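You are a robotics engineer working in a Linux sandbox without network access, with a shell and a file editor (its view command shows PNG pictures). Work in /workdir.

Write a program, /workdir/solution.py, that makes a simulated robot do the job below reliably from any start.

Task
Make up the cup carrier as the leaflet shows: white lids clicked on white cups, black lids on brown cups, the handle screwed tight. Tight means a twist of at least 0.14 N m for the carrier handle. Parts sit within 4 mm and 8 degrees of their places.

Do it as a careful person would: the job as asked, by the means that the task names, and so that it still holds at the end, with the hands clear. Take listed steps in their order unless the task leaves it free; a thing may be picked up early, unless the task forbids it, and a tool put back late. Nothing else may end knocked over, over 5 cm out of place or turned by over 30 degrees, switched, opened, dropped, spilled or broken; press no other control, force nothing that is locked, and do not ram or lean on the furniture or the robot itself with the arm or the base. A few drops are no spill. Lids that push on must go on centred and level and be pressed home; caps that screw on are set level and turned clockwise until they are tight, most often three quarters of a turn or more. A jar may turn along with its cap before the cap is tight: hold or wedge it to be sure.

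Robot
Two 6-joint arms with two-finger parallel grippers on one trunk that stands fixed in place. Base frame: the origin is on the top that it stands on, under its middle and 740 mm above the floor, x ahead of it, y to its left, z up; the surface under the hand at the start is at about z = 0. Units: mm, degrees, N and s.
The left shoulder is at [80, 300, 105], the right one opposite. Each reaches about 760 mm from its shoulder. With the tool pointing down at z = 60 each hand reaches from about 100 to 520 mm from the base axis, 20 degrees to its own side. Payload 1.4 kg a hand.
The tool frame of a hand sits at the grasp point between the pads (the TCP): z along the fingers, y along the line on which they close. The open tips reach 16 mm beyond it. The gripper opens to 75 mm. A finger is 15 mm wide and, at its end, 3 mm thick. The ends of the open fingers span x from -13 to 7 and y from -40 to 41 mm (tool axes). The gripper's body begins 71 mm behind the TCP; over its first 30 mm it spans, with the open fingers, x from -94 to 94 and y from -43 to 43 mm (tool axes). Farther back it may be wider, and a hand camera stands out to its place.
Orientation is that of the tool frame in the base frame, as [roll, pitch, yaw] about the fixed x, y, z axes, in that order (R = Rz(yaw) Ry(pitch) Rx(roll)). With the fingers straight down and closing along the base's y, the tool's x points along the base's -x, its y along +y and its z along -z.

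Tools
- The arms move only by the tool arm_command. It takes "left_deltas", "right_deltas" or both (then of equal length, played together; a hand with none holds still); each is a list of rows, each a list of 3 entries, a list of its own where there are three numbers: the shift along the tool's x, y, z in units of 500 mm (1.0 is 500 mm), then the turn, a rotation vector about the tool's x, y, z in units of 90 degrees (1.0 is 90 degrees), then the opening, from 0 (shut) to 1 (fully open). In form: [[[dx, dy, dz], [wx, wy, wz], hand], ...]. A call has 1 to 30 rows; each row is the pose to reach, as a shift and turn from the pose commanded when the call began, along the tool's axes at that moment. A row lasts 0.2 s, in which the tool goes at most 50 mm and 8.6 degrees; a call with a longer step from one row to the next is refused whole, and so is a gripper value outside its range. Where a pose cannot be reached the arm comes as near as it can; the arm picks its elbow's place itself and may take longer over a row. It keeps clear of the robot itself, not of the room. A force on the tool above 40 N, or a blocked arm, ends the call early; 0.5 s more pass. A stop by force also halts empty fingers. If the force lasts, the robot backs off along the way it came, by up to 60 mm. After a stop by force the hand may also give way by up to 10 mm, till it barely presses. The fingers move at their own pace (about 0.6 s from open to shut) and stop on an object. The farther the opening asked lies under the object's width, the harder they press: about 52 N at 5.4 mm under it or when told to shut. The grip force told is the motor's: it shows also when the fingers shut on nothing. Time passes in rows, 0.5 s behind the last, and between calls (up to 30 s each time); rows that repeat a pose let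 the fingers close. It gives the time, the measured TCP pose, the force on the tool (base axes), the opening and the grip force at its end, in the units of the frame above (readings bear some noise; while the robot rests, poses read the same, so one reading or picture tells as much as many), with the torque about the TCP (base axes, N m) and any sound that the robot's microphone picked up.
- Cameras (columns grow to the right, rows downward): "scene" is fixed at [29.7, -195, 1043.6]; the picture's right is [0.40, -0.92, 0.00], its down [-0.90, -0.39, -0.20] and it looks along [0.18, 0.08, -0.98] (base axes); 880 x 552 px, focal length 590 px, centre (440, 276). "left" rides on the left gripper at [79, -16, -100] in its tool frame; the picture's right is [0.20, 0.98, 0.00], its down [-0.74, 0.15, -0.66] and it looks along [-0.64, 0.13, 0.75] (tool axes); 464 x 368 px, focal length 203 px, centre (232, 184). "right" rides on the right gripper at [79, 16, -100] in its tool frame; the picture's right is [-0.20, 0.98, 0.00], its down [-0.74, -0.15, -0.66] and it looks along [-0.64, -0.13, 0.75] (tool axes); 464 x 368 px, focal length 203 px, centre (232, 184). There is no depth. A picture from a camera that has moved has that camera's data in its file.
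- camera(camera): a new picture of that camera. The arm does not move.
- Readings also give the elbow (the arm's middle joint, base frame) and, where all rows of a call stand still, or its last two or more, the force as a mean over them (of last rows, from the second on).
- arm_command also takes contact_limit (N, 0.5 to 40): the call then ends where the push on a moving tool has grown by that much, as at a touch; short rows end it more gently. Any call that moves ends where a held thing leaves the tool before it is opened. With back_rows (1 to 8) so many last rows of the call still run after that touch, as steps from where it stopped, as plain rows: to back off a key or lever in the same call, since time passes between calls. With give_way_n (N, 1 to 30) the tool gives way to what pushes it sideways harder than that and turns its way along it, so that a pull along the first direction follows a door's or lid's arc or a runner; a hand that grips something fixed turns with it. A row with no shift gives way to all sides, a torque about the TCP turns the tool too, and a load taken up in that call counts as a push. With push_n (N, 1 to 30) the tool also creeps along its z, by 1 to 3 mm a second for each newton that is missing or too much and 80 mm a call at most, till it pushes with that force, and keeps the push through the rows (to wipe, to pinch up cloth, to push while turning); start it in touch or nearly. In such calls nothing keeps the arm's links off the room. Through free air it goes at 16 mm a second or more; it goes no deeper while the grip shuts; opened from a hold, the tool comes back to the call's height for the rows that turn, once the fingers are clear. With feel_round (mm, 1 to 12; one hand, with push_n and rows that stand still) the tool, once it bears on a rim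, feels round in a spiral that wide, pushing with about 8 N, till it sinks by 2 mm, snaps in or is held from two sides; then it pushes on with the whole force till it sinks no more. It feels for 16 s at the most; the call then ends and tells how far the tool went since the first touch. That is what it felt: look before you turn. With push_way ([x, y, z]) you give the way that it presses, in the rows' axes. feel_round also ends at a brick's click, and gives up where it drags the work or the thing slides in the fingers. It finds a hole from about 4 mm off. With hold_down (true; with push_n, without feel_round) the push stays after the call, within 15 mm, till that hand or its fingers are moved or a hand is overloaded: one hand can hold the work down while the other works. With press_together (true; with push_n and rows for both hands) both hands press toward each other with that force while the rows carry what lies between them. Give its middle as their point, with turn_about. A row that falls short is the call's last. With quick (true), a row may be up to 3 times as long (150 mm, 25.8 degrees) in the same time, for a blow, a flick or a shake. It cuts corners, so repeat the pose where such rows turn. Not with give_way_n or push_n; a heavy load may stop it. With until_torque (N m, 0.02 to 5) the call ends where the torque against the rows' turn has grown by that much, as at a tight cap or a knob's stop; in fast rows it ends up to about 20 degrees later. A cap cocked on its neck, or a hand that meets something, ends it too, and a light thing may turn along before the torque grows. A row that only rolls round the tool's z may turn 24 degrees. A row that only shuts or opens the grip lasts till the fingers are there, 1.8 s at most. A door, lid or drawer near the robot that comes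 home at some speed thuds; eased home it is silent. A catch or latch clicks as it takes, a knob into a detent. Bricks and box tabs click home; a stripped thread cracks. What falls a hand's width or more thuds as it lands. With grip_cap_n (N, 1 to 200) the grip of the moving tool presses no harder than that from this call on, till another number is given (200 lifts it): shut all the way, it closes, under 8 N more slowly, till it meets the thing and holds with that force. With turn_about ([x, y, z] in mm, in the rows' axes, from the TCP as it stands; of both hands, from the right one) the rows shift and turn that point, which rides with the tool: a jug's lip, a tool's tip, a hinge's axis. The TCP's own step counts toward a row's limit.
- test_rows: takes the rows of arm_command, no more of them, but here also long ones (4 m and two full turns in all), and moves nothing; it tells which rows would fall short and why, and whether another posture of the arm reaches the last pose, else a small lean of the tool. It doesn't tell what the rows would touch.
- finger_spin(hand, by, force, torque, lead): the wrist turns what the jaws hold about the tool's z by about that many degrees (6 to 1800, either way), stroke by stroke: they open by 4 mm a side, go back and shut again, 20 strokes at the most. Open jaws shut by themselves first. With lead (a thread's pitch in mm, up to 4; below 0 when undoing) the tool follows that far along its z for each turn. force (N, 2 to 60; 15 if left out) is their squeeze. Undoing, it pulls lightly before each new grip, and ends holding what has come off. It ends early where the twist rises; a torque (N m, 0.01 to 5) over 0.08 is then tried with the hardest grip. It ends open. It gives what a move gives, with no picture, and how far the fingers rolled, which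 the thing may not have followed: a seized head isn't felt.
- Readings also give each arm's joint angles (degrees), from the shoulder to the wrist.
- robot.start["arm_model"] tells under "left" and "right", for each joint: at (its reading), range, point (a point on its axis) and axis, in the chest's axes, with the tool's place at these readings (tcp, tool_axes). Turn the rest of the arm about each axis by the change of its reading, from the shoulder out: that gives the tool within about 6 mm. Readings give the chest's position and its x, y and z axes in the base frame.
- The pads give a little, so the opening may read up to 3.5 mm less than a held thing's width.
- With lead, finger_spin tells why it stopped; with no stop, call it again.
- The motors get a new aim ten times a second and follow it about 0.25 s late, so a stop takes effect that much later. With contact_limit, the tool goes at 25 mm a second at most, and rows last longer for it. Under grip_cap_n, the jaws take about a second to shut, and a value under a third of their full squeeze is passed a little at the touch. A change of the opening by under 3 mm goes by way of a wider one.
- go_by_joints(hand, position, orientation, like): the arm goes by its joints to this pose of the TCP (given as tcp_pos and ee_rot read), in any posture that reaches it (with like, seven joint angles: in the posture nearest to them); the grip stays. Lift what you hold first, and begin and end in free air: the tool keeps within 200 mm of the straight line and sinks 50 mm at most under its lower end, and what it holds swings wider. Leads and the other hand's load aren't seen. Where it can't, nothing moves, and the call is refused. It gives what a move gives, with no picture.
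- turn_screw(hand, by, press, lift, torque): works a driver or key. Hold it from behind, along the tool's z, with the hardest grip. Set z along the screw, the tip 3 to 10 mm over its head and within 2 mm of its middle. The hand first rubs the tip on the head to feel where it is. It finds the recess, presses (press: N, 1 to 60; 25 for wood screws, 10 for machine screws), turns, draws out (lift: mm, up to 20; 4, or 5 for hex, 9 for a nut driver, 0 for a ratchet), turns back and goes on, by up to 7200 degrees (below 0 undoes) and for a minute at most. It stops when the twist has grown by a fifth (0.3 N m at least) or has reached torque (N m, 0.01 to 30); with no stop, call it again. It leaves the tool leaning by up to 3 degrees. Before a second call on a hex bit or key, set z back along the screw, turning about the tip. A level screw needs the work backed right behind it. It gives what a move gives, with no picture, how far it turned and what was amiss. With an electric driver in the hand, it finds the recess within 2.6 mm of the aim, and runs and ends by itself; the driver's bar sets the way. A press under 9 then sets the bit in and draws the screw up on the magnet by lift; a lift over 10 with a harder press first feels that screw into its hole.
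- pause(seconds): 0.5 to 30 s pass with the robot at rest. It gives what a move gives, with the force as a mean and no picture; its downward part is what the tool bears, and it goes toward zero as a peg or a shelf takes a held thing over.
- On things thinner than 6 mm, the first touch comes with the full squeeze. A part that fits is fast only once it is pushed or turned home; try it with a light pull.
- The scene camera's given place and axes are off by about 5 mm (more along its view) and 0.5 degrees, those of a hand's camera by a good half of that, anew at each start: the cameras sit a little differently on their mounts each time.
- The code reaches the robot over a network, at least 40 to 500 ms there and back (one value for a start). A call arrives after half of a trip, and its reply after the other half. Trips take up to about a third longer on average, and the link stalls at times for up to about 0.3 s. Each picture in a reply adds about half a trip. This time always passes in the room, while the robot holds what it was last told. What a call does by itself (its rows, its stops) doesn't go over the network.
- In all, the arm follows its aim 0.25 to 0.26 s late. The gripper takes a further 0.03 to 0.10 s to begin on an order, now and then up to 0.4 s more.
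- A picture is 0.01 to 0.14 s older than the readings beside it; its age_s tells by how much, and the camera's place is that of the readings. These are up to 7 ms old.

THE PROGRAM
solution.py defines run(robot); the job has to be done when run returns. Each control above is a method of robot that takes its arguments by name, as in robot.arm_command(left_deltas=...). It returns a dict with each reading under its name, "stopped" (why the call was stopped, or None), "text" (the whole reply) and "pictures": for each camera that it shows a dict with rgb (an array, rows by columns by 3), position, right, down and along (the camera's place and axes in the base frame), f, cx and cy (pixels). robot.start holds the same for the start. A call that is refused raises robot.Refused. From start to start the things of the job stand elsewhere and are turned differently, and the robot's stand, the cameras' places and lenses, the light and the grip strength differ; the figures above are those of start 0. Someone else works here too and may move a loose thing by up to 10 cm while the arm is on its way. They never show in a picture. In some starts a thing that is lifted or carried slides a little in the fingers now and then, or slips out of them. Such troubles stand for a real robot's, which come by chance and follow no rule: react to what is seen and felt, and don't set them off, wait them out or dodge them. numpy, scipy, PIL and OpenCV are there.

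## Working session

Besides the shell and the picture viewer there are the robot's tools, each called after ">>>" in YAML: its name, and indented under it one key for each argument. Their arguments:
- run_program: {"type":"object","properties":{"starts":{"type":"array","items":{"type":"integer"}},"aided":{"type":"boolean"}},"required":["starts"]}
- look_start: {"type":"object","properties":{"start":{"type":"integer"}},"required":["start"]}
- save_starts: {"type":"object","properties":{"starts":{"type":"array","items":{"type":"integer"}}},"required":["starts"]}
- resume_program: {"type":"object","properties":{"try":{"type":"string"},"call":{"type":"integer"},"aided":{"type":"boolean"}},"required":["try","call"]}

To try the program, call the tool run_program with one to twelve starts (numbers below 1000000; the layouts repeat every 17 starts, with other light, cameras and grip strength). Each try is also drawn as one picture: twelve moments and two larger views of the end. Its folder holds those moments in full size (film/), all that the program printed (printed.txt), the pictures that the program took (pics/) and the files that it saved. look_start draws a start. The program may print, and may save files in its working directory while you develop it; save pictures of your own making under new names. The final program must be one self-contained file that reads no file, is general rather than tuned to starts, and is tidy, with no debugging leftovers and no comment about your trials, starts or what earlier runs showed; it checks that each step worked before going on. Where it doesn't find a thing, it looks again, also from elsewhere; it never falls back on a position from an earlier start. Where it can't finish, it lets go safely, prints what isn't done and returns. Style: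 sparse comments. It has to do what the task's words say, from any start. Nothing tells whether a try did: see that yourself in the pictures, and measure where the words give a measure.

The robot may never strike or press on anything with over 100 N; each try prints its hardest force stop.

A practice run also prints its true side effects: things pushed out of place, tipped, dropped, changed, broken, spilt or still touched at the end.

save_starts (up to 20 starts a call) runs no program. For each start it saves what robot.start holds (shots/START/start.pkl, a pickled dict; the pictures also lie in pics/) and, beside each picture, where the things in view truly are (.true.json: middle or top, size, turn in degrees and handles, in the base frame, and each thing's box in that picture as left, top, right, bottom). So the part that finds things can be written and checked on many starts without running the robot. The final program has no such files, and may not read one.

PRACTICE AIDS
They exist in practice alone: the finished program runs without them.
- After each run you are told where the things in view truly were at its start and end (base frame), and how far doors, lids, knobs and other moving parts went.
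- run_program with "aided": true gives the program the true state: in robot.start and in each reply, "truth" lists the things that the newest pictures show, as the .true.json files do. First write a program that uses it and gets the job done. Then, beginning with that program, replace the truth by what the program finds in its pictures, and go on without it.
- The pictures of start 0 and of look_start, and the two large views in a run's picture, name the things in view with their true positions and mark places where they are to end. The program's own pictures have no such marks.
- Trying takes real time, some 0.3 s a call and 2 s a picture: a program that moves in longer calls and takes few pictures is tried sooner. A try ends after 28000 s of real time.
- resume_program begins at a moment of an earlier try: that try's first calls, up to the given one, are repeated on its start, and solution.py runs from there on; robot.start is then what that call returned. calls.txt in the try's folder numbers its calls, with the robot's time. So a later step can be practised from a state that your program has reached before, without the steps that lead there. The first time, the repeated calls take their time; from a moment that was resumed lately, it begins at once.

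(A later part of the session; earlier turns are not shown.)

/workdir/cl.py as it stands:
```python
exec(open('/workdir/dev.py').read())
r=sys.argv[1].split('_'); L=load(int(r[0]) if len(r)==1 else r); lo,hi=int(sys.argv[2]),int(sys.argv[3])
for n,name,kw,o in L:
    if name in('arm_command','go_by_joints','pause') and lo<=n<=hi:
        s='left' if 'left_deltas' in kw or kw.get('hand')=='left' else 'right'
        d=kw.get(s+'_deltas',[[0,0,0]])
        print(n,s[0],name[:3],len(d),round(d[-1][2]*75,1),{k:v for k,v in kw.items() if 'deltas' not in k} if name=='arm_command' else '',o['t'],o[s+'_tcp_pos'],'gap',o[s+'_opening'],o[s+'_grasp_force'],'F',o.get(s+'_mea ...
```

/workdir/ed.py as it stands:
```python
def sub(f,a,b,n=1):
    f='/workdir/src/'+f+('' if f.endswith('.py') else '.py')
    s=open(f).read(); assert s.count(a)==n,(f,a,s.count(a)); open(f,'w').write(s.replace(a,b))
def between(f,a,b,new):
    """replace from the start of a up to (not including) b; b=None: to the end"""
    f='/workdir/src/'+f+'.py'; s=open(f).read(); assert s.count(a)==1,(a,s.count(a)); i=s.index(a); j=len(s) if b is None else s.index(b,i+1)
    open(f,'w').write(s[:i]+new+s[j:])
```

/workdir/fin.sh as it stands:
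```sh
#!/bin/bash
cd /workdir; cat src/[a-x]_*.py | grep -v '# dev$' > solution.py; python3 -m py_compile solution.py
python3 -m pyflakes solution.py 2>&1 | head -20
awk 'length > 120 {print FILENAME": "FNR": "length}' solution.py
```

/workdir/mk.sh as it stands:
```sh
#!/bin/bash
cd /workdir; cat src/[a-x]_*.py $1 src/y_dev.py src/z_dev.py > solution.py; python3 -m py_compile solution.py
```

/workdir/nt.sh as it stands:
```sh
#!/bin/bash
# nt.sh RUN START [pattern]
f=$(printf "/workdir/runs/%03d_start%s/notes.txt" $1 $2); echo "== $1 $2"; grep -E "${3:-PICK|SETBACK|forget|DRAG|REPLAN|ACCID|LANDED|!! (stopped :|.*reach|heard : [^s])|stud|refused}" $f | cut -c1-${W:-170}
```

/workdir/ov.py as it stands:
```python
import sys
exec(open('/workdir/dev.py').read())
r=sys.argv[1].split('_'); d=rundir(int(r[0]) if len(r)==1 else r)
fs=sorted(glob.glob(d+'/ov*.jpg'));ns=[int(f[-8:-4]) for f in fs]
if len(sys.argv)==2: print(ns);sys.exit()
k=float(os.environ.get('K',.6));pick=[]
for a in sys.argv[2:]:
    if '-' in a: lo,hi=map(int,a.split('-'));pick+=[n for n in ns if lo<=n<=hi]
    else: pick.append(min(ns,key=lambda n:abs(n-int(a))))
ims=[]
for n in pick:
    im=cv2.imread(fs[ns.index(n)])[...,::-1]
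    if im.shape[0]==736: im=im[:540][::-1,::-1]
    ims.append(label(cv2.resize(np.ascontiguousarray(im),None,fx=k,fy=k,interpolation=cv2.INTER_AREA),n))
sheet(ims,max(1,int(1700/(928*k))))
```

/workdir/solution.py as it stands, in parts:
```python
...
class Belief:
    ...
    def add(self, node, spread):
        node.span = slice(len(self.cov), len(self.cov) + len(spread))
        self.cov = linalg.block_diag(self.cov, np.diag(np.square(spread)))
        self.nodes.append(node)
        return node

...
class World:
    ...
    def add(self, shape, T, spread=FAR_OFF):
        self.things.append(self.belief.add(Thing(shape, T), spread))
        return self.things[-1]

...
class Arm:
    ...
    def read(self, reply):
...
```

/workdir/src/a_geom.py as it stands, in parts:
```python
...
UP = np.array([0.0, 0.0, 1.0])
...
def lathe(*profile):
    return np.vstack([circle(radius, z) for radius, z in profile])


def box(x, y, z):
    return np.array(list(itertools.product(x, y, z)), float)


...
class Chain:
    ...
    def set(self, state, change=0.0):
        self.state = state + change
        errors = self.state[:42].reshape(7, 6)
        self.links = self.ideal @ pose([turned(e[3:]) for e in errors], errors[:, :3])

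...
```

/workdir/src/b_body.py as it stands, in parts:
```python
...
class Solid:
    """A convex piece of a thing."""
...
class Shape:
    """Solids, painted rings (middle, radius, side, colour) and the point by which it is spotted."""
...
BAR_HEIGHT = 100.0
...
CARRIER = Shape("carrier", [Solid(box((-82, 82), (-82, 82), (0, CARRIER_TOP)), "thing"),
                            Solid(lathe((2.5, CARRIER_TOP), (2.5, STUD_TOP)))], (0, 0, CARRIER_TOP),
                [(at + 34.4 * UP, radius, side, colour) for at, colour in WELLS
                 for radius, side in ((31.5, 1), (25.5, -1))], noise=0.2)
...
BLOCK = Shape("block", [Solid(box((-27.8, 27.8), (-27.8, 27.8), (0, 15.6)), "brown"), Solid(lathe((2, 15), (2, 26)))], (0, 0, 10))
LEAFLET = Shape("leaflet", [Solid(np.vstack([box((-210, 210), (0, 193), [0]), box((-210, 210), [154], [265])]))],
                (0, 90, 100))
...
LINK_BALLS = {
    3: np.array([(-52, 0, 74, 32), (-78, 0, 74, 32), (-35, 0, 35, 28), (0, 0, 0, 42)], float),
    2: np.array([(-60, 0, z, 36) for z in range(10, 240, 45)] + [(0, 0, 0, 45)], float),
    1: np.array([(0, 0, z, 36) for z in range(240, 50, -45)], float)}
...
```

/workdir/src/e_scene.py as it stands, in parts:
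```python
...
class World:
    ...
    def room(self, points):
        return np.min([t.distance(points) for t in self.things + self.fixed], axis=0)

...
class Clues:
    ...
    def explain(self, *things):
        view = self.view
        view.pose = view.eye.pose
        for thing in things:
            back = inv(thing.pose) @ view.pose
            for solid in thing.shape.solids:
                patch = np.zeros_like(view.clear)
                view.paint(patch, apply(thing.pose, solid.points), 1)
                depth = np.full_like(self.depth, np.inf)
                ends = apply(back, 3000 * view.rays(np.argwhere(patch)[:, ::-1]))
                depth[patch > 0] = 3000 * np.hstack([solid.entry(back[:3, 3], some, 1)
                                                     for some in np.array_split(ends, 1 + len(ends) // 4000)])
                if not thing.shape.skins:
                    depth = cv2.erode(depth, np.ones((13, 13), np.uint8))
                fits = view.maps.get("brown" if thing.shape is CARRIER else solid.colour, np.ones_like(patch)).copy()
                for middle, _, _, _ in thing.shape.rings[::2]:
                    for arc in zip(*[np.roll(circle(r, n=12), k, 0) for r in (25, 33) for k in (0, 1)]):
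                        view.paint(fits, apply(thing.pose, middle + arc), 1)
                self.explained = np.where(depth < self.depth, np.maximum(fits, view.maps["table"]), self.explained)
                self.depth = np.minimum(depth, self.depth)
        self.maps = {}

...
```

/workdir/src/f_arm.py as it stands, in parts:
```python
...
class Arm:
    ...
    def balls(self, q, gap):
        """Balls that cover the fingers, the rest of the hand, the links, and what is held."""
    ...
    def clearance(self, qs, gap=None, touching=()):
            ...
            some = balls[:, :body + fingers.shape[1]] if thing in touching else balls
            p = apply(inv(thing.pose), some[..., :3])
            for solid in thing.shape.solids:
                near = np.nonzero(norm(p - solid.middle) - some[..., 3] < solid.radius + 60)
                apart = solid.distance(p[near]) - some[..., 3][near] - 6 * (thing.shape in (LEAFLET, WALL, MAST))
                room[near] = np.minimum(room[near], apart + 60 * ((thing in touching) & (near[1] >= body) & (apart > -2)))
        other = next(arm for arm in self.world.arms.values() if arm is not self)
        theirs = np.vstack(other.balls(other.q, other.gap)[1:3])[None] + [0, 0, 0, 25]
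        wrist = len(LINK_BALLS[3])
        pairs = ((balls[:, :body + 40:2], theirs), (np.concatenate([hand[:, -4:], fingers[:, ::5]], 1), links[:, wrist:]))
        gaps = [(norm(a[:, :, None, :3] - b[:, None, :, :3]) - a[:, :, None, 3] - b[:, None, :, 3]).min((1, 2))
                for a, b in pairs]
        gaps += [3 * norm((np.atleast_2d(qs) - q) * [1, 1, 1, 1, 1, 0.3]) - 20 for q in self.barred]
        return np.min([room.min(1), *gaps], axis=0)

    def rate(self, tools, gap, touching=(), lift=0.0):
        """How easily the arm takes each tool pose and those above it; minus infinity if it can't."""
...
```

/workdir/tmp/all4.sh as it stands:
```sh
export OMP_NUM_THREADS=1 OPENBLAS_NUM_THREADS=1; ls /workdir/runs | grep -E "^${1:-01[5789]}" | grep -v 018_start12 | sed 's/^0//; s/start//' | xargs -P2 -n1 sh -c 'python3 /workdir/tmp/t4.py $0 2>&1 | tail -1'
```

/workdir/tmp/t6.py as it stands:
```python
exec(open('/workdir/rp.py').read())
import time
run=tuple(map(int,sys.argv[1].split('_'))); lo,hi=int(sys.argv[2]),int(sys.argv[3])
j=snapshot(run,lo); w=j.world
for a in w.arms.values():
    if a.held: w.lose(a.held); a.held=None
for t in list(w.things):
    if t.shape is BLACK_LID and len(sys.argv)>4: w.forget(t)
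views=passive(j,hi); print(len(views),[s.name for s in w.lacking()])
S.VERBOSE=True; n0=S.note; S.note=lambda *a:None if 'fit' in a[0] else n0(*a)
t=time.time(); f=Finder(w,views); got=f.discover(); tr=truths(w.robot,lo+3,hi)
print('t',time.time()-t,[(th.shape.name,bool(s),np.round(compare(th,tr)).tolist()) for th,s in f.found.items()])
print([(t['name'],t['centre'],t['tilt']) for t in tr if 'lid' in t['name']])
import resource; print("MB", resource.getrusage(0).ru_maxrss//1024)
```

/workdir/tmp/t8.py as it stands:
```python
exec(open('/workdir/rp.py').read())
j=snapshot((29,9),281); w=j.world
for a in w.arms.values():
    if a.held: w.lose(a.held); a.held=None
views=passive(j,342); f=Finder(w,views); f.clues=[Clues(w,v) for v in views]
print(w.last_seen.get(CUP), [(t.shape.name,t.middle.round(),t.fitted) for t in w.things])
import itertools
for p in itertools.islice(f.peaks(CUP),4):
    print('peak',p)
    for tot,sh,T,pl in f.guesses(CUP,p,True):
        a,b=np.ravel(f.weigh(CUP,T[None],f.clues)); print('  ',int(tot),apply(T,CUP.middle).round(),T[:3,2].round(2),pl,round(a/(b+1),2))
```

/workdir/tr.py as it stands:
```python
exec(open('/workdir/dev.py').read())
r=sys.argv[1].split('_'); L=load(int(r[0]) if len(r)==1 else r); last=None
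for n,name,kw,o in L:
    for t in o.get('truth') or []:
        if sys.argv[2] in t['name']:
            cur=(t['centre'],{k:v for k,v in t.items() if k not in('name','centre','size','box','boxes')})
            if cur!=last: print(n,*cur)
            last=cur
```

```bash
cd /workdir; cat tmp/t7.py; cat tmp/t4.py; python3 - <<'E'
from ed import *
sub('e_scene','''                fits = view.maps.get("brown" if thing.shape is CARRIER else solid.colour, np.ones_like(patch)).copy()
''','''                fits = view.maps.get(solid.colour, np.ones_like(patch))
                if thing.shape is CARRIER:
                    fits = view.maps["brown"] - 0.5 * view.maps["tan"]
''')
E
./mk.sh; python3 tmp/t8.py 2>&1 | grep -A12 "peak . 3"; python3 tmp/t6.py 29_9 281 342 2>&1 | cut -c1-200 | grep -v "cand cup . *\(5\|8\|7\|-\)" | tail -40
```

```text
exec(open('/workdir/rp.py').read())
import time
out=io.StringIO(); S._OUT=out
def follow(s,path,*a,**k): s.q=np.array(path[-1]); s.aim=s.q
Arm.follow=follow; Arm.anchor=lambda s:None; Arm.feels=lambda s,w:True
def grip(s,o,f=0): s.opening=s.gap=min(o,75)
Arm.grip=grip
_co=Worker.close_on
def co(s,arm,t,g): _co(s,arm,t,g); arm.gap=g.width
Worker.close_on=co
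_tr=Arm.travel
def trv(s,g):
    if not s.held: s.gap=s.opening
    _tr(s,g)
Arm.travel=trv
Worker.sight=lambda *a:None; Worker.calibrate=lambda *a:None
class Done(Exception): pass
def fin(s,p): s.bring(p,8); raise Done
Job.seat_cup=Job.click_lid=Job.set_handle=fin
def stage(run,n_open):
    for f in sorted(glob.glob(rundir(run)+'/step*.pkl')):
        j=snapshot(run,int(f[-8:-4]))
        if len(j.open_places())==n_open and not j.main.held and j.world.complete(): j.cleared=[]; return j
RUNS=[(21,8),(21,9),(20,5),(20,13),(20,6),(19,12),(20,11),(21,7),(21,0),(19,23)]
def case(seed):
    rng=np.random.default_rng(seed); j=None
    kind=['cup','lid','handle'][seed%3]
    while j is None:
        run=RUNS[rng.integers(len(RUNS))]; j=stage(run,{'cup':rng.choice([6,8]),'lid':rng.choice([2,4]),'handle':1}[kind])
    place,name,col=j.open_places()[0]; t=j.parts(name,col)[0]; c=j.carrier; w=j.world
    mode=['side','side','free','top'][seed//3%4]
    for _ in range(500):
        lean={'cup':rng.choice([82,82,82,180]),'lid':rng.choice([0,180]) if mode=='side' else 180,'handle':88}[kind]
        if mode=='top': lean={'cup':rng.uniform(30,95),'lid':rng.choice([rng.uniform(0,30),rng.uniform(30,90)]),'handle':rng.uniform(60,95)}[kind]
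        T=resting(t.shape,lean,rng.uniform(0,360)); T=shifted(T,-apply(T,t.shape.middle*(.6 if kind=='handle' else 1))*[1,1,0])
        d=rot('z',rng.normal(0,50))@unit((t.at-c.at)*[1,1,0])
        room=lambda T,ts:min(o.distance(apply(T,t.shape.body)).min() for o in ts if o is not t)
        if mode=='top':
            T=shifted(T,c.at+d*rng.uniform(0,65)+120*UP)
            while room(T,w.things)>0 and T[2,3]>0: T=shifted(T,-UP)
            break
        T=shifted(T,c.at+d*90)
        while room(T,[c])<0: T=shifted(T,d)
        T=shifted(T,d*(rng.uniform(0,8) if mode=='side' else rng.uniform(20,200)))
        if room(T,w.things+w.fixed)>=0 and w.inside_table(T[:2,3])>30: break
    w.put(t,T,None,(1,)*6); j.main.q=S.REST.copy()
    return j,t,(seed,run,kind,mode,int(lean),(t.middle-j.main.chain.foot).round().tolist())
def go(seed):
    j,t,info=case(seed); t0=time.time(); out.seek(0); out.truncate(); res='LOOP'
    for k in range(7):
        try: j.step()
        except Done: res='ok'; break
        except Setback as e: res='FAIL '+str(e); break
    acts=['D' if 'DRAG' in l else l.split()[2][0]+':'+l.split()[3][0]+l.split(' w ')[1].split()[0][:2] for l in out.getvalue().split('\n') if 'PICK' in l or 'DRAG' in l]
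    print(*info,res,*acts,'t%d'%(time.time()-t0),flush=True)
if __name__=='__main__':
    for a in sys.argv[1:]: go(int(a))
exec(open('/workdir/rp.py').read())
import time
run=tuple(map(int,sys.argv[1].split('_'))); V=len(sys.argv)>2
j,views=initial(run); t=time.time()
if not V: S._OUT=io.StringIO()
f=Finder(j.world,views)
if V and sys.argv[2]=='2':
    S.VERBOSE=True; n0=S.note; S.note=lambda *a:None if 'fit' in a[0] else n0(*a)
got=f.discover(); tr=truths(j.world.robot,0,j.world.robot.n)
print(run,'t %.0f'%(time.time()-t),'lack',[s.name for s in j.world.lacking()],[(th.shape.name,bool(s),np.round(compare(th,tr)).tolist()) for th,s in f.found.items() if th.shape is not BLOCK and (not s or compare(th,tr)[0]>17 or abs(compare(th,tr)[1])>4)], '' if V else [l.split(']')[-1] for l in S._OUT.getvalue().split('\n') if 'found' in l and float(l.split()[-1])<.75])
peak [ 368. -188.   70.]
   9972 [ 361. -186.   55.] [ 0.33 -0.84  0.44] False 0.38
   10110 [ 366. -183.   46.] [-0.4   0.74 -0.53] False 0.34
   9932 [ 360. -183.   51.] [ 0.67 -0.73  0.09] False 0.33
   8367 [ 364. -184.   51.] [ 0.46  0.48 -0.75] False 0.33
   9254 [ 364. -180.   46.] [-0.37  0.84 -0.39] False 0.31
   8903 [ 359. -178.   53.] [-0.46  0.86 -0.23] False 0.29
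   8511 [ 360. -183.   51.] [-0.9   0.43  0.08] False 0.32
   8188 [ 361. -188.   55.] [-0.6  -0.38  0.71] False 0.34
   10316 [ 361. -186.   52.] [ 0.53 -0.82  0.21] False 0.35
   10118 [ 361. -183.   53.] [ 0.49 -0.85  0.2 ] False 0.4
peak [ -46. -278.   20.]
   422 [ -63. -297.   32.] [0. 0. 1.] True 0.57
25 ['cup']
[0]    cand cup [ 357.4 -185.8   38.5] 0 True 6868 0.27
[0]    cand cup [ 357.4 -185.8   38.5] 0 True 6868 0.27
[0]      -> [ 357.4 -185.8   38.5] 0 mmhmhmmmmmhmmhhhhhhhhhhhh 0.45 False
[0]    cand cup [ 361.  -184.1   52.4] 79 False 11970 0.4
[0]      -> [ 356.7 -183.7   57. ] 83 ssssssssssssshhhhhhhhhhhh 0.78 True
[0]    cand cup [ 365.5 -186.9   49.1] 66 False 11704 0.34
[0]      -> [ 361.4 -185.2   54.4] 66 ssmmsmmmmmmhhmhhhhhhhhhhh 0.51 False
[0]    cand cup [ 360.9 -183.2   54.3] 57 False 10785 0.34
[0]      -> [ 359.4 -184.1   59.3] 53 smmmmssmmmshmhhhhhhhhhhhh 0.53 False
[0]    cand cup [ 361.  -184.1   52.4] 79 False 11970 0.4
[0]      -> [ 356.7 -183.7   57. ] 83 ssssssssssssshhhhhhhhhhhh 0.78 True
[0]   found cup [ 356.7 -183.7   57. ] 83 False 0.39 sssssssssssss 0.78
[0]    cand cup [  68.6 -439.9   25. ] 180 True 548 0.17
t 12.805476665496826 [('cup', False, [3.0, -0.0])]
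[('sip lid', [481.0, -131.0, 9.0], 0), ('sip lid', [558.0, -223.0, 9.0], 0), ('sip lid', [396.0, -9.0, 9.0], 0), ('sip lid', [413.0, -482.0, 9.0], 0)]
MB 595
```

```bash
cd /workdir; bash tmp/all4.sh '030' | cut -c1-250; sed -n 278,292p runs/029_start9/calls.txt | cut -c1-150
```

```text
(30, 103) t 14 lack [] [] [' 0 True 0.96 ssss 0.73']
(30, 102) t 19 lack [] [('handle', False, [1.0, 0.0])] []
(30, 105) t 9 lack [] [] [' 0 True 0.79 ss 0.73']
(30, 104) t 14 lack [] [] []
(30, 107) t 11 lack [] [('cup', False, [8.0, 0.0]), ('lid', False, [8.0, 0.0])] [' 0 True 0.97 sssm 0.74']
(30, 106) t 16 lack [] [] [' 0 True 0.96 sss 0.74']
(30, 109) t 9 lack [] [('lid', False, [13.0, 0.0])] []
(30, 108) t 18 lack [] [] []
278 537.1 s arm_command
279 537.2 s camera
280 543.7 s arm_command
281 544.9 s arm_command
282 550.5 s arm_command
283 552.0 s arm_command
284 557.9 s arm_command
285 557.9 s camera
286 561.3 s arm_command
287 561.4 s camera
288 564.6 s arm_command
289 564.7 s camera
290 569.5 s arm_command
291 569.5 s camera
292 573.0 s arm_command
```

>>> resume_program:
  try: "029_start9"
  call: 285
  aided: true

```text
start 9: the program ran to its end; ended at 1803 s after 717 calls; force stops 0; side effects: none; picture: runs/031_start9/film.png
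truly, at the start (base frame, mm): cup carrier middle [299.0, -174.0, 24.0], turned -152.0 degrees; tasting cup middle [158.0, -93.0, 29.0], turned 104.0 degrees; tasting cup middle [306.0, 36.0, 29.0], turned 19.0 degrees; tasting cup middle [203.0, 131.0, 29.0], turned -80.0 degrees; tasting cup middle [148.0, 23.0, 29.0], turned 115.0 degrees; sip lid middle [481.0, -131.0, 9.0], turned -28.0 degrees; sip lid middle [558.0, -223.0, 9.0], turned 128.0 degrees; sip lid middle [396.0, -9.0, 9.0], turned -122.0 degrees; sip lid middle [413.0, -482.0, 9.0], turned -28.0 degrees; carrier handle middle [487.0, -274.0, 55.0], turned -54.0 degrees; peg block middle [548.0, -357.0, 13.0], turned -45.0 degrees; leaflet middle [527.0, 72.0, 133.0], turned -45.0 degrees
truly, at the end (base frame, mm): cup carrier middle [312.0, -173.0, 24.0], turned -157.0 degrees; tasting cup middle [290.0, -226.0, 35.0], turned -101.0 degrees; tasting cup middle [365.0, -196.0, 35.0], turned -47.0 degrees; tasting cup middle [334.0, -119.0, 35.0], turned -117.0 degrees; tasting cup middle [258.0, -151.0, 35.0], turned 103.0 degrees; sip lid middle [334.0, -119.0, 67.0], turned 34.0 degrees; sip lid middle [258.0, -151.0, 67.0], turned -157.0 degrees; sip lid middle [290.0, -226.0, 67.0], turned 92.0 degrees; sip lid middle [365.0, -196.0, 67.0], turned -25.0 degrees; carrier handle middle [312.0, -173.0, 94.0], turned -52.0 degrees; peg block middle [548.0, -357.0, 13.0], turned -45.0 degrees; leaflet middle [527.0, 72.0, 133.0], turned -45.0 degrees
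Looking again: a cup is not where it was
Looking again: the right arm stopped: stopped in row 1 (right hand): the held thing left the tool; the commanded pose is now the measured one
Looking again: the right arm stopped: stopped in row 10 (right hand): the held thing left the tool; the commanded pose is now the measured one
The carrier is made up.
cpu 148
```

```bash
cd /workdir; W=200 ./nt.sh 31 9 "PICK|SETBACK|DRAG|REPLAN|found|closed|in hand|fitted"
```

```text
== 31 9
[20]   found cup [304.4  38.8  32. ] 0 True 0.71 sssss 0.84
[20]   found cup [ 315.5 -115.2   38. ] 0 True 0.8 ssss 0.83
[20]   found cup [ 284.6 -227.2   38. ] 0 True 0.67 ssss 0.82
[20]   found lid [395.   -5.9   7. ] 0 True 0.84 sssss 0.77
[20]   found lid [ 479.8 -128.3    7. ] 0 True 1.0 sss 0.77
[20]   found lid [ 409.9 -479.7    7. ] 0 True 0.79 sssss 0.95
[20]   found lid [ 555.7 -221.     7. ] 0 True 0.77 sssss 0.93
[20]   found block [ 545.1 -354.8   10. ] 0 True 1.0 sssss 0.91
[20]   found handle [ 484.9 -271.2  100. ] 0 True 0.87 sssss 0.94
[37]   found cup [ 355.6 -184.7   58.4] 84 False 0.33 ssssssss 0.79
[46]   found cup [ 356.2 -184.2   56.8] 84 False 0.37 ssssssssssss 0.78
[55]   fitted [ 0.7 -0.1 -0.2] 0.76
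[65]   fitted [ 0.3 -0.5 -0.3] 0.48
[65] PICK right cup tan [ 336.3 -159.1   53.7] 83.93 w 54.0 lean 6.07 -20.08
[89]   closed 50.3 2.4
[91]   in hand [ 1.   0.1 -1. ] [-0.7 -0.6  0.9] 50.3
[93] SETBACK a cup is not where it was [('cup', 'missed', 1)]
[100] SETBACK the right arm stopped: stopped in row 1 (right hand): the held thing left the tool; the commanded pose is now the measured one [('cup', 'gone', -3)]
[120]   found cup [ 169.4 -460.    22. ] 82 False 0.99 sss 0.84
[131]   found cup [ 169.3 -460.1   21.7] 82 False 0.93 ssssss 0.88
[131] PICK right cup tan [306.1  38.6  -0.1] 0.12 w 54.0 lean 15.12 -7.58
[144]   closed 46.8 7.1
[146]   in hand [ 0.3 -0.1 -2.9] [-0.5 -1.3 -0.4] 46.8
[161]   fitted [-1.5 -0.1  0.3] 0.2
[200] PICK right cup tan [ 194.6 -479.3   17.5] 82.37 w 43 lean 25.0 -37.02
[211]   closed 39.0 4.6
[213]   in hand [ 1.3 -0.2 -1.7] [ 0.4 -1.3 -0.2] 39.0
[236] PICK right cup tan [ 426.7 -343.4   19.5] 81.83 w 54.0 lean 31.83 -16.82
[245]   closed 50.4 2.2
[247]   in hand [-1.  -0.2 -1.1] [ 0.4 -1.7 -0.1] 50.6
[269]   fitted [ 0.6  0.8 -0.4] 0.88
[269] PICK right lid white [ 479.9 -129.1    0. ] 0.2 w 60 lean 15.14 -8.99
[282]   closed 59.6 16.3
[284]   in hand [ 1.7  0.  -0.1] [-0.1  0.6 -0.2] 59.6
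[305] PICK right lid white [395.9  -6.9  -0. ] 0.17 w 60 lean 24.88 -9.47
[316]   closed 59.4 15.9
[318]   in hand [-0.3  0.1 -0.9] [-0.2  0.1 -0. ] 59.4
[321] SETBACK the right arm stopped: stopped in row 10 (right hand): the held thing left the tool; the commanded pose is now the measured one []
[343]   found lid [433.3 -50.9   9.8] 179 True 0.75 ssss 0.83
[352] PICK right lid white [433.3 -50.9  16.8] 180.0 w 60 lean 35.0 -52.09
[364]   closed 59.8 16.7
[366]   in hand [ 0.6  0.2 -0.4] [0.7 0.4 0.2] 59.8
[386] PICK right lid white [206.1  22.3   0. ] 0.0 w 60 lean 10.0 -7.2
[395]   closed 59.6 15.8
[397]   in hand [ 0.   0.1 -1. ] [ 0.1 -0.1  0.4] 59.6
[416] PICK right lid black [ 411.2 -480.5   -0.1] 0.08 w 60 lean 14.94 -7.08
[431]   closed 59.8 16.9
[433]   in hand [-0.2  0.1 -0.5] [ 0.1 -0.3  0.2] 59.8
[456] PICK right lid black [ 557.5 -221.9   -0.1] 0.1 w 60 lean 19.95 -10.74
[469]   closed 59.4 16.8
[471]   in hand [ 0.9  0.1 -0.7] [ 0.1 -0.   0. ] 59.4
[491] PICK right handle brown [ 486.3 -272.     0.1] 0.06 w 56 lean 30.0 -9.38
[506]   closed 54.9 57.1
[508]   in hand [0.2 0.1 0.2] [ 0.   0.  -0.1] 54.9
[550]   closed 54.8 57.0
[579]   closed 55.0 57.0
[606]   closed 54.8 56.6
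[632]   closed 55.1 56.9
[657]   closed 54.8 56.9
[687]   closed 54.9 56.7
```

```bash
cd /workdir; python3 cl.py 31_9 85 102 | cut -c1-220; python3 tr.py 31_9 "tasting cup" | awk '$1>=88 && $1<=102' | grep -v "35.0\]\|29.0\]" | cut -c1-150; K=.45 python3 ov.py 31_9 4 84-100
```

```text
86 r arm 4 75.0 {} 799.0 [369.1, -203.1, 62.5] gap 74.3 0.1 F [0.31, 0.11, 0.5] -0.01  
87 r arm 4 75.0 {} 800.4 [369.2, -203.3, 60.8] gap 74.3 0.0 F [0.32, 0.12, 0.44] 0.03  
88 r arm 2 0.0 {'grip_cap_n': 3} 802.7 [368.8, -204.0, 60.2] gap 50.3 2.1 F [-0.22, 0.08, 0.2] 0.01  
89 r arm 2 0.0 {} 803.7 [368.8, -204.0, 60.2] gap 50.3 2.4 F [-0.16, -0.16, 0.61] 0.05  
90 r arm 9 0.0 {} 806.1 [370.2, -204.3, 111.1] gap 50.3 2.4 F [0.05, 0.33, -0.75] -0.01  
92 r arm 11 0.0 {} 809.9 [412.8, -366.9, 77.8] gap 44.6 2.9 F [-1.59, 0.47, -0.02] -0.01  
94 r arm 2 0.0 {'grip_cap_n': 3} 811.2 [413.5, -367.5, 78.0] gap 45.9 7.3 F [-1.1, 0.39, -0.47] -0.03  
95 r arm 2 0.0 {} 812.1 [413.5, -367.3, 78.1] gap 45.9 6.9 F [-1.21, 0.04, -0.05] 0.02  
96 r arm 15 0.0 {} 815.8 [208.3, -416.3, 206.7] gap 45.7 6.8 F [0.89, -0.1, 0.62] -0.05  
98 r arm 13 0.0 {} 820.2 [192.2, -441.8, 209.1] gap 46.7 0.0 F [-0.14, 0.58, -0.79] 0.0 thud 
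100 r arm 20 0.0 {} 821.4 [192.6, -441.3, 209.0] gap 25.9 0.2 F [0.2, -0.6, -0.4] 0.03  stopped in row 1 (right hand): the held thing left the tool;
101 r arm 2 0.0 {'grip_cap_n': 3} 822.4 [192.3, -441.6, 209.0] gap 10.9 0.0 F [0.04, 0.05, 0.39] -0.01  
102 r arm 2 0.0 {} 823.4 [192.3, -441.6, 209.0] gap 0.2 14.0 F [-0.07, 0.32, -0.24] 0.02  
88 [354.0, -184.0, 57.0] {'yaw': 37.0, 'tilt': 85, 'foot_top_z': [27.0, 87.0]}
89 [354.0, -184.0, 57.0] {'yaw': 37.0, 'tilt': 85, 'foot_top_z': [27.0, 87.0]}
90 [355.0, -183.0, 108.0] {'yaw': 37.0, 'tilt': 85, 'foot_top_z': [78.0, 138.0]}
91 [355.0, -183.0, 108.0] {'yaw': 37.0, 'tilt': 85, 'foot_top_z': [78.0, 138.0]}
92 [404.0, -343.0, 63.0] {'yaw': 20.0, 'tilt': 68, 'foot_top_z': [24.0, 101.0]}
93 [404.0, -343.0, 63.0] {'yaw': 20.0, 'tilt': 68, 'foot_top_z': [24.0, 101.0]}
94 [405.0, -343.0, 62.0] {'yaw': 20.0, 'tilt': 68, 'foot_top_z': [24.0, 101.0]}
95 [405.0, -343.0, 62.0] {'yaw': 20.0, 'tilt': 68, 'foot_top_z': [24.0, 101.0]}
96 [192.0, -400.0, 187.0] {'yaw': 43.0, 'tilt': 64, 'foot_top_z': [147.0, 227.0]}
97 [192.0, -400.0, 187.0] {'yaw': 43.0, 'tilt': 64, 'foot_top_z': [147.0, 227.0]}
98 [186.0, -449.0, 23.0] {'yaw': -83.0, 'tilt': 83, 'foot_top_z': [-10.0, 56.0]}
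99 [182.0, -454.0, 23.0] {'yaw': -114.0, 'tilt': 83, 'foot_top_z': [-16.0, 61.0]}
100 [176.0, -462.0, 23.0] {'yaw': -122.0, 'tilt': 83, 'foot_top_z': [-19.0, 64.0]}
101 [174.0, -464.0, 22.0] {'yaw': -122.0, 'tilt': 83, 'foot_top_z': [-19.0, 63.0]}
102 [174.0, -464.0, 22.0] {'yaw': -122.0, 'tilt': 83, 'foot_top_z': [-18.0, 63.0]}
```

View /workdir/tmp/a.png

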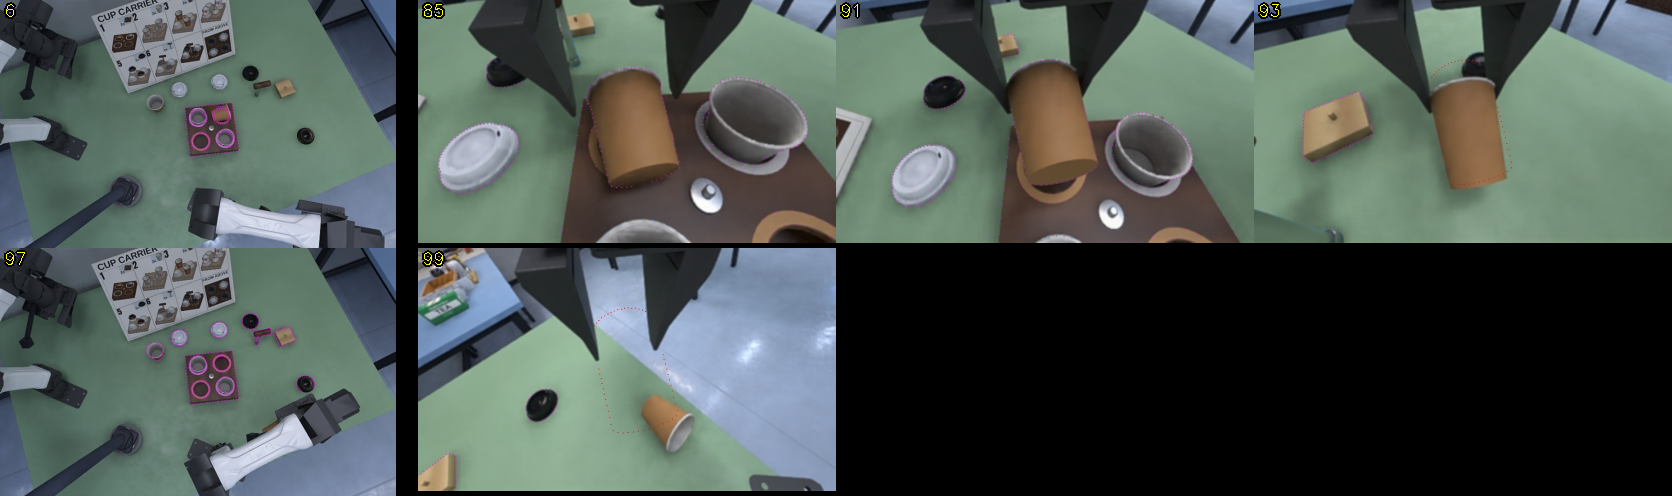

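```bash
cd /workdir; ./fin.sh; awk 'length > 120 {print FNR": "$0}' solution.py; cat src/a_geom.py; sed -n 296,304p src/h_job.py; python3 - <<'E'
import ast,re,collections
src=open('/workdir/solution.py').read(); t=ast.parse(src)
words=collections.Counter(re.findall(r'[A-Za-z_]\w*',src))
names=set()
for n in ast.walk(t):
    if isinstance(n,(ast.FunctionDef,ast.ClassDef)): names.add(n.name)
    if isinstance(n,ast.Name) and isinstance(n.ctx,ast.Store): names.add(n.id)
    if isinstance(n,ast.Attribute) and isinstance(n.ctx,ast.Store): names.add(n.attr)
    if isinstance(n,ast.alias): names.add(n.asname or n.name)
print([n for n in names if words[n]<2])
for f in ast.walk(t):
    if isinstance(f,ast.FunctionDef):
        st={n.id for n in ast.walk(f) if isinstance(n,ast.Name) and isinstance(n.ctx,ast.Store)}|{a.arg for a in f.args.args}
        ld={n.id for n in ast.walk(f) if isinstance(n,ast.Name) and isinstance(n.ctx,ast.Load)}
        u=st-ld-{'_','self'}
        if u: print(f.name,u)
ld={n.attr for n in ast.walk(t) if isinstance(n,ast.Attribute) and isinstance(n.ctx,ast.Load)}
print({n.attr for n in ast.walk(t) if isinstance(n,ast.Attribute) and isinstance(n.ctx,ast.Store)}-ld)
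E
```

```text
python3.13: No module named pyflakes
solution.py: 268: 121
solution.py: 271: 130
solution.py: 1329: 122
solution.py: 1333: 122
solution.py: 1645: 121
solution.py: 1815: 128
268: HANDLE = Shape("handle", [Solid(lathe((8, -27.8), (9.9, -26), (9.9, 26), (8, 27.8))[:, ::-1] + BAR_HEIGHT * UP, "brown"),
271: BLOCK = Shape("block", [Solid(box((-27.8, 27.8), (-27.8, 27.8), (0, 15.6)), "brown"), Solid(lathe((2, 15), (2, 26)))], (0, 0, 10))
1329:                 room[near] = np.minimum(room[near], apart + 60 * ((thing in touching) & (near[1] >= body) & (apart > -2)))
1333:         pairs = ((balls[:, :body + 40:2], theirs), (np.concatenate([hand[:, -4:], fingers[:, ::5]], 1), links[:, wrist:]))
1645:         score = arm.rate(tools, arm.gap, lift=-18) - 0.1 * (abs(turns - turn) + abs(leans - lean)) - 0.04 * back - rolled
1815:         leans, rolls = np.array(list(itertools.product(range(40, 80, 3) if far else range(-20, 45, 8), range(-105, 106, 15)))).T
"""Makes up the cup carrier: cups into their rings, lids clicked on, the handle screwed tight."""
import itertools
import re
from contextlib import contextmanager, suppress

import cv2
import numpy as np
from scipy import linalg
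from scipy.spatial import ConvexHull
from scipy.spatial.transform import Rotation

UP = np.array([0.0, 0.0, 1.0])


# ---------------------------------------------------------------- geometry

def rot(axis, degrees):
    a = np.radians(degrees)
    k = "xyz".index(axis)
    i, j = (k + 1) % 3, (k + 2) % 3
    R = np.zeros(np.shape(a) + (3, 3))
    R[..., k, k] = 1
    R[..., i, i] = R[..., j, j] = np.cos(a)
    R[..., j, i] = np.sin(a)
    R[..., i, j] = -np.sin(a)
    return R


def turned(vector):
    return cv2.Rodrigues(np.radians(np.asarray(vector, float)))[0]


def turn_of(R):
    return Rotation.from_matrix(R[:3, :3]).as_rotvec(degrees=True)


def pose(R=np.eye(3), p=(0, 0, 0)):
    T = np.zeros(np.broadcast_shapes(np.shape(R)[:-2], np.shape(p)[:-1]) + (4, 4))
    T[..., :3, :3], T[..., :3, 3], T[..., 3, 3] = R, p, 1
    return T


def inv(T):
    return pose(T[:3, :3].T, -T[:3, :3].T @ T[:3, 3])


def apply(T, points):
    return np.asarray(points, float) @ T[:3, :3].T + T[:3, 3]


def shifted(T, by):
    return pose(T[..., :3, :3], T[..., :3, 3] + by)


def about(point, R):
    return pose(R, point - R @ point)


def blend(A, B, t):
    R = A[:3, :3] @ turned(t * turn_of(A[:3, :3].T @ B[:3, :3]))
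    return pose(R, A[:3, 3] + t * (B[:3, 3] - A[:3, 3]))


def norm(v):
    return np.linalg.norm(v, axis=-1)


def unit(v):
    v = np.asarray(v, float)
    return v / np.maximum(norm(v), 1e-9)[..., None]


def wrap(degrees, period=360.0):
    return (degrees + period / 2) % period - period / 2


def heading(v):
    return np.degrees(np.arctan2(v[1], v[0]))


def angle_between(a, b):
    return np.degrees(np.arccos(np.clip(unit(a) @ unit(b), -1, 1)))


def aligning(a, b):
    """The least rotation that takes direction a to direction b."""
    axis = np.cross(a, b)
    if norm(axis) < 1e-6:
        axis = np.cross(a, [0.6, 0.8, 0.01])
    return turned(unit(axis) * angle_between(a, b))


def circle(radius, z=0.0, n=48):
    a = np.arange(n) * 2 * np.pi / n
    return np.c_[radius * np.cos(a), radius * np.sin(a), np.full(n, float(z))]


def lathe(*profile):
    return np.vstack([circle(radius, z) for radius, z in profile])


def box(x, y, z):
    return np.array(list(itertools.product(x, y, z)), float)


def twists(R, pivot):
    """Motion of space per mm of shift along, and per degree of turn about, axes R at a pivot."""
    turn = np.radians(R)
    return np.block([[R, np.cross(pivot, turn.T).T], [np.zeros((3, 3)), turn]])


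# ---------------------------------------------------------------- kinematics

SHOULDER = np.array([20.0, 0.0, 105.0])
UPPER_ARM = np.array([0.0, 0.0, 264.0])
FOREARM = np.array([-60.0, 0.0, 245.0])
WRIST = np.array([0.0, 0.0, 74.0])
TOOL = np.array([44.0, 0.0, 166.3])
JOINT_AXES = "zyyyxz"
MID_POSTURE = np.array([0.0, 15.0, 95.0, 60.0, 0.0, 0.0])


class Chain:
    """One arm's six joints, counted alike for both sides, and what is known of its errors.

    The state holds a shift and turn for each link and for the camera, then each joint's
    error of scale, then each joint's passing error.
    """

    def __init__(self, side, model):
        s = 1.0 if side == "right" else -1.0
        self.signs = np.array([s, 1, 1, 1, s, s])
        self.foot = np.array([*model["point"][0][:2], 0.0])
        ends = np.array([self.angles(end) for end in np.array(model["range"]).T])
        self.low, self.high = ends.min(0), ends.max(0)
        self.low[2] = 26.0
        self.ideal = pose(p=np.array([self.foot, SHOULDER, UPPER_ARM, FOREARM, WRIST, 0 * UP, [78.8, 16.4 * s, -100]]))
        self.ideal[6, :3, :3] = rot("z", 90 + 11.72 * s) @ rot("x", -41.08)
        self.slop = np.array([0.17, 0.1, 0.1, 0.15, 0.1, 0.1])
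        links = np.tile([1.5, 1.5, 1.5, 0.7, 0.7, 0.7], (6, 1))
        links[range(6), [3 + "xyz".index(a) for a in JOINT_AXES]] = [1, 1.5, 1.5, 2.5, 2, 2.5]
        self.spread = np.r_[links.ravel(), [2, 2, 4], [0.3] * 3, [0.007] * 6, self.slop]
        self.set(np.zeros(len(self.spread)))

    def set(self, state, change=0.0):
        self.state = state + change
        errors = self.state[:42].reshape(7, 6)
        self.links = self.ideal @ pose([turned(e[3:]) for e in errors], errors[:, :3])

    def angles(self, reading):
        return (np.delete(np.asarray(reading, float), 2) - [0, 0, 0, 0, 90, 0]) * self.signs

    def frames(self, q, true=True):
        """The frame after each joint, then the tool's: as they truly lie, or as the robot reads them."""
        q = np.asarray(q, float)
        if true:
            q = q + self.state[42:48] * (q - MID_POSTURE) + self.state[48:]
        T, out = np.eye(4), []
        for k, axis in enumerate(JOINT_AXES):
            T = T @ (self.links if true else self.ideal)[k] @ pose(rot(axis, q[..., k]))
            out.append(T)
        return out + [T @ pose(p=TOOL)]

    def tool(self, q, true=True):
        return self.frames(q, true)[-1]

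    def sway(self, q, camera):
        """Motion of the tool, or of its camera, for each entry of the state."""
        frames = self.frames(q)
        joints = [before @ link for before, link in zip([np.eye(4)] + frames[:5] + frames[6:], self.links)]
        blocks = [twists(T[:3, :3], T[:3, 3]) for T in joints]
        axes = np.array([b[:, 3 + "xyz".index(a)] for b, a in zip(blocks, JOINT_AXES)]).T
        return np.hstack(blocks[:6] + [blocks[6] * camera, axes * (q - MID_POSTURE), axes])

    def solve(self, T, true=True):
        """Joint readings for tool poses; those out of reach get a negative slack."""
        if true:
            q = self.solve(T, False)
            for _ in range(3):
                q = self.solve(self.tool(q, False) @ np.linalg.inv(self.tool(q)) @ T, False)
            return q
        w = T[..., :3, 3] - T[..., :3, :3] @ TOOL - self.foot
        yaw = np.degrees(np.arctan2(w[..., 1], w[..., 0]))
        M = rot("z", -yaw) @ T[..., :3, :3]
        pitch = np.arctan2(M[..., 0, 2], M[..., 2, 2])
        x = norm(w[..., :2]) - SHOULDER[0] - WRIST[2] * np.sin(pitch)
        z = w[..., 2] - SHOULDER[2] - WRIST[2] * np.cos(pitch)
        a, b = norm(UPPER_ARM), norm(FOREARM)
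        bend = np.arccos(np.clip((x * x + z * z - a * a - b * b) / (2 * a * b), -1, 1))
        shoulder = np.arctan2(x, z) - np.arctan2(b * np.sin(bend), a + b * np.cos(bend))
        elbow = bend - np.arctan2(FOREARM[0], FOREARM[2])
        rest = [shoulder, elbow, pitch - shoulder - elbow, -np.arcsin(np.clip(M[..., 1, 2], -1, 1)),
                np.arctan2(M[..., 1, 0], M[..., 1, 1])]
        return wrap(np.stack([yaw, *np.degrees(rest)], -1))

    def slack(self, q):
        return np.minimum(q - self.low, self.high - q).min(-1)
        central = pose(R, np.r_[thing.middle[:2], height] - tips[range(len(R)), tips[..., 2].argmin(1)])
        hooks = ((31, 26, 0) if thing.lean < 90 else [0]) if far else [None]
        for hook, way in itertools.product(hooks, self.ways_out(arm, thing)):
            behind = ((thing.middle - points) @ unit(way)).max() + 12
            tools = shifted(central, -(hook if far else behind) * unit(way))
            stroke = way + 8 * unit(way) * (not far)
            score = arm.rate(tools, 0, (thing,), 30) - np.abs(leans) / 3
            with self.world.without(thing):
                score += sum(arm.rate(shifted(tools, share * stroke), 0, lift=30) for share in (0.5, 1))
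['__bool__']
set()
```

```bash
cd /workdir; python3 - <<'E'
from ed import *
between('b_body','HANDLE = Shape("handle"','LEAFLET = ','''BAR = lathe((8, -27.8), (9.9, -26), (9.9, 26), (8, 27.8))[:, ::-1] + BAR_HEIGHT * UP
HANDLE = Shape("handle", [Solid(BAR, "brown"), Solid(lathe((4.9, 10), (4.9, 92)), "steel"),
                          Solid(lathe((6.9, 0), (6.9, 11.5)), "steel")], BAR_HEIGHT * UP)
BLOCK = Shape("block", [Solid(box((-27.8, 27.8), (-27.8, 27.8), (0, 15.6)), "brown"), Solid(lathe((2, 15), (2, 26)))],
              (0, 0, 10))
''')
sub('f_arm','''                room[near] = np.minimum(room[near], apart + 60 * ((thing in touching) & (near[1] >= body) & (apart > -2)))
''','''                exempt = (thing in touching) & (near[1] >= body) & (apart > -2)
                room[near] = np.minimum(room[near], apart + 60 * exempt)
''')
sub('f_arm','''        wrist = len(LINK_BALLS[3])
        pairs = ((balls[:, :body + 40:2], theirs), (np.concatenate([hand[:, -4:], fingers[:, ::5]], 1), links[:, wrist:]))
''','''        ends = np.concatenate([hand[:, -4:], fingers[:, ::5]], 1)
        pairs = ((balls[:, :body + 40:2], theirs), (ends, links[:, len(LINK_BALLS[3]):]))
''')
sub('h_job','''        score = arm.rate(tools, arm.gap, lift=-18) - 0.1 * (abs(turns - turn) + abs(leans - lean)) - 0.04 * back - rolled
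''','''        cost = 0.1 * (abs(turns - turn) + abs(leans - lean)) + 0.04 * back + rolled
        score = arm.rate(tools, arm.gap, lift=-18) - cost
''')
sub('h_job','''        leans, rolls = np.array(list(itertools.product(range(40, 80, 3) if far else range(-20, 45, 8), range(-105, 106, 15)))).T
''','''        leans, rolls = np.array(list(
            itertools.product(range(40, 80, 3) if far else range(-20, 45, 8), range(-105, 106, 15)))).T
''')
E
./fin.sh; ./mk.sh; rm -rf old/src_031; cp -r src old/src_031
```

```text
python3.13: No module named pyflakes
```

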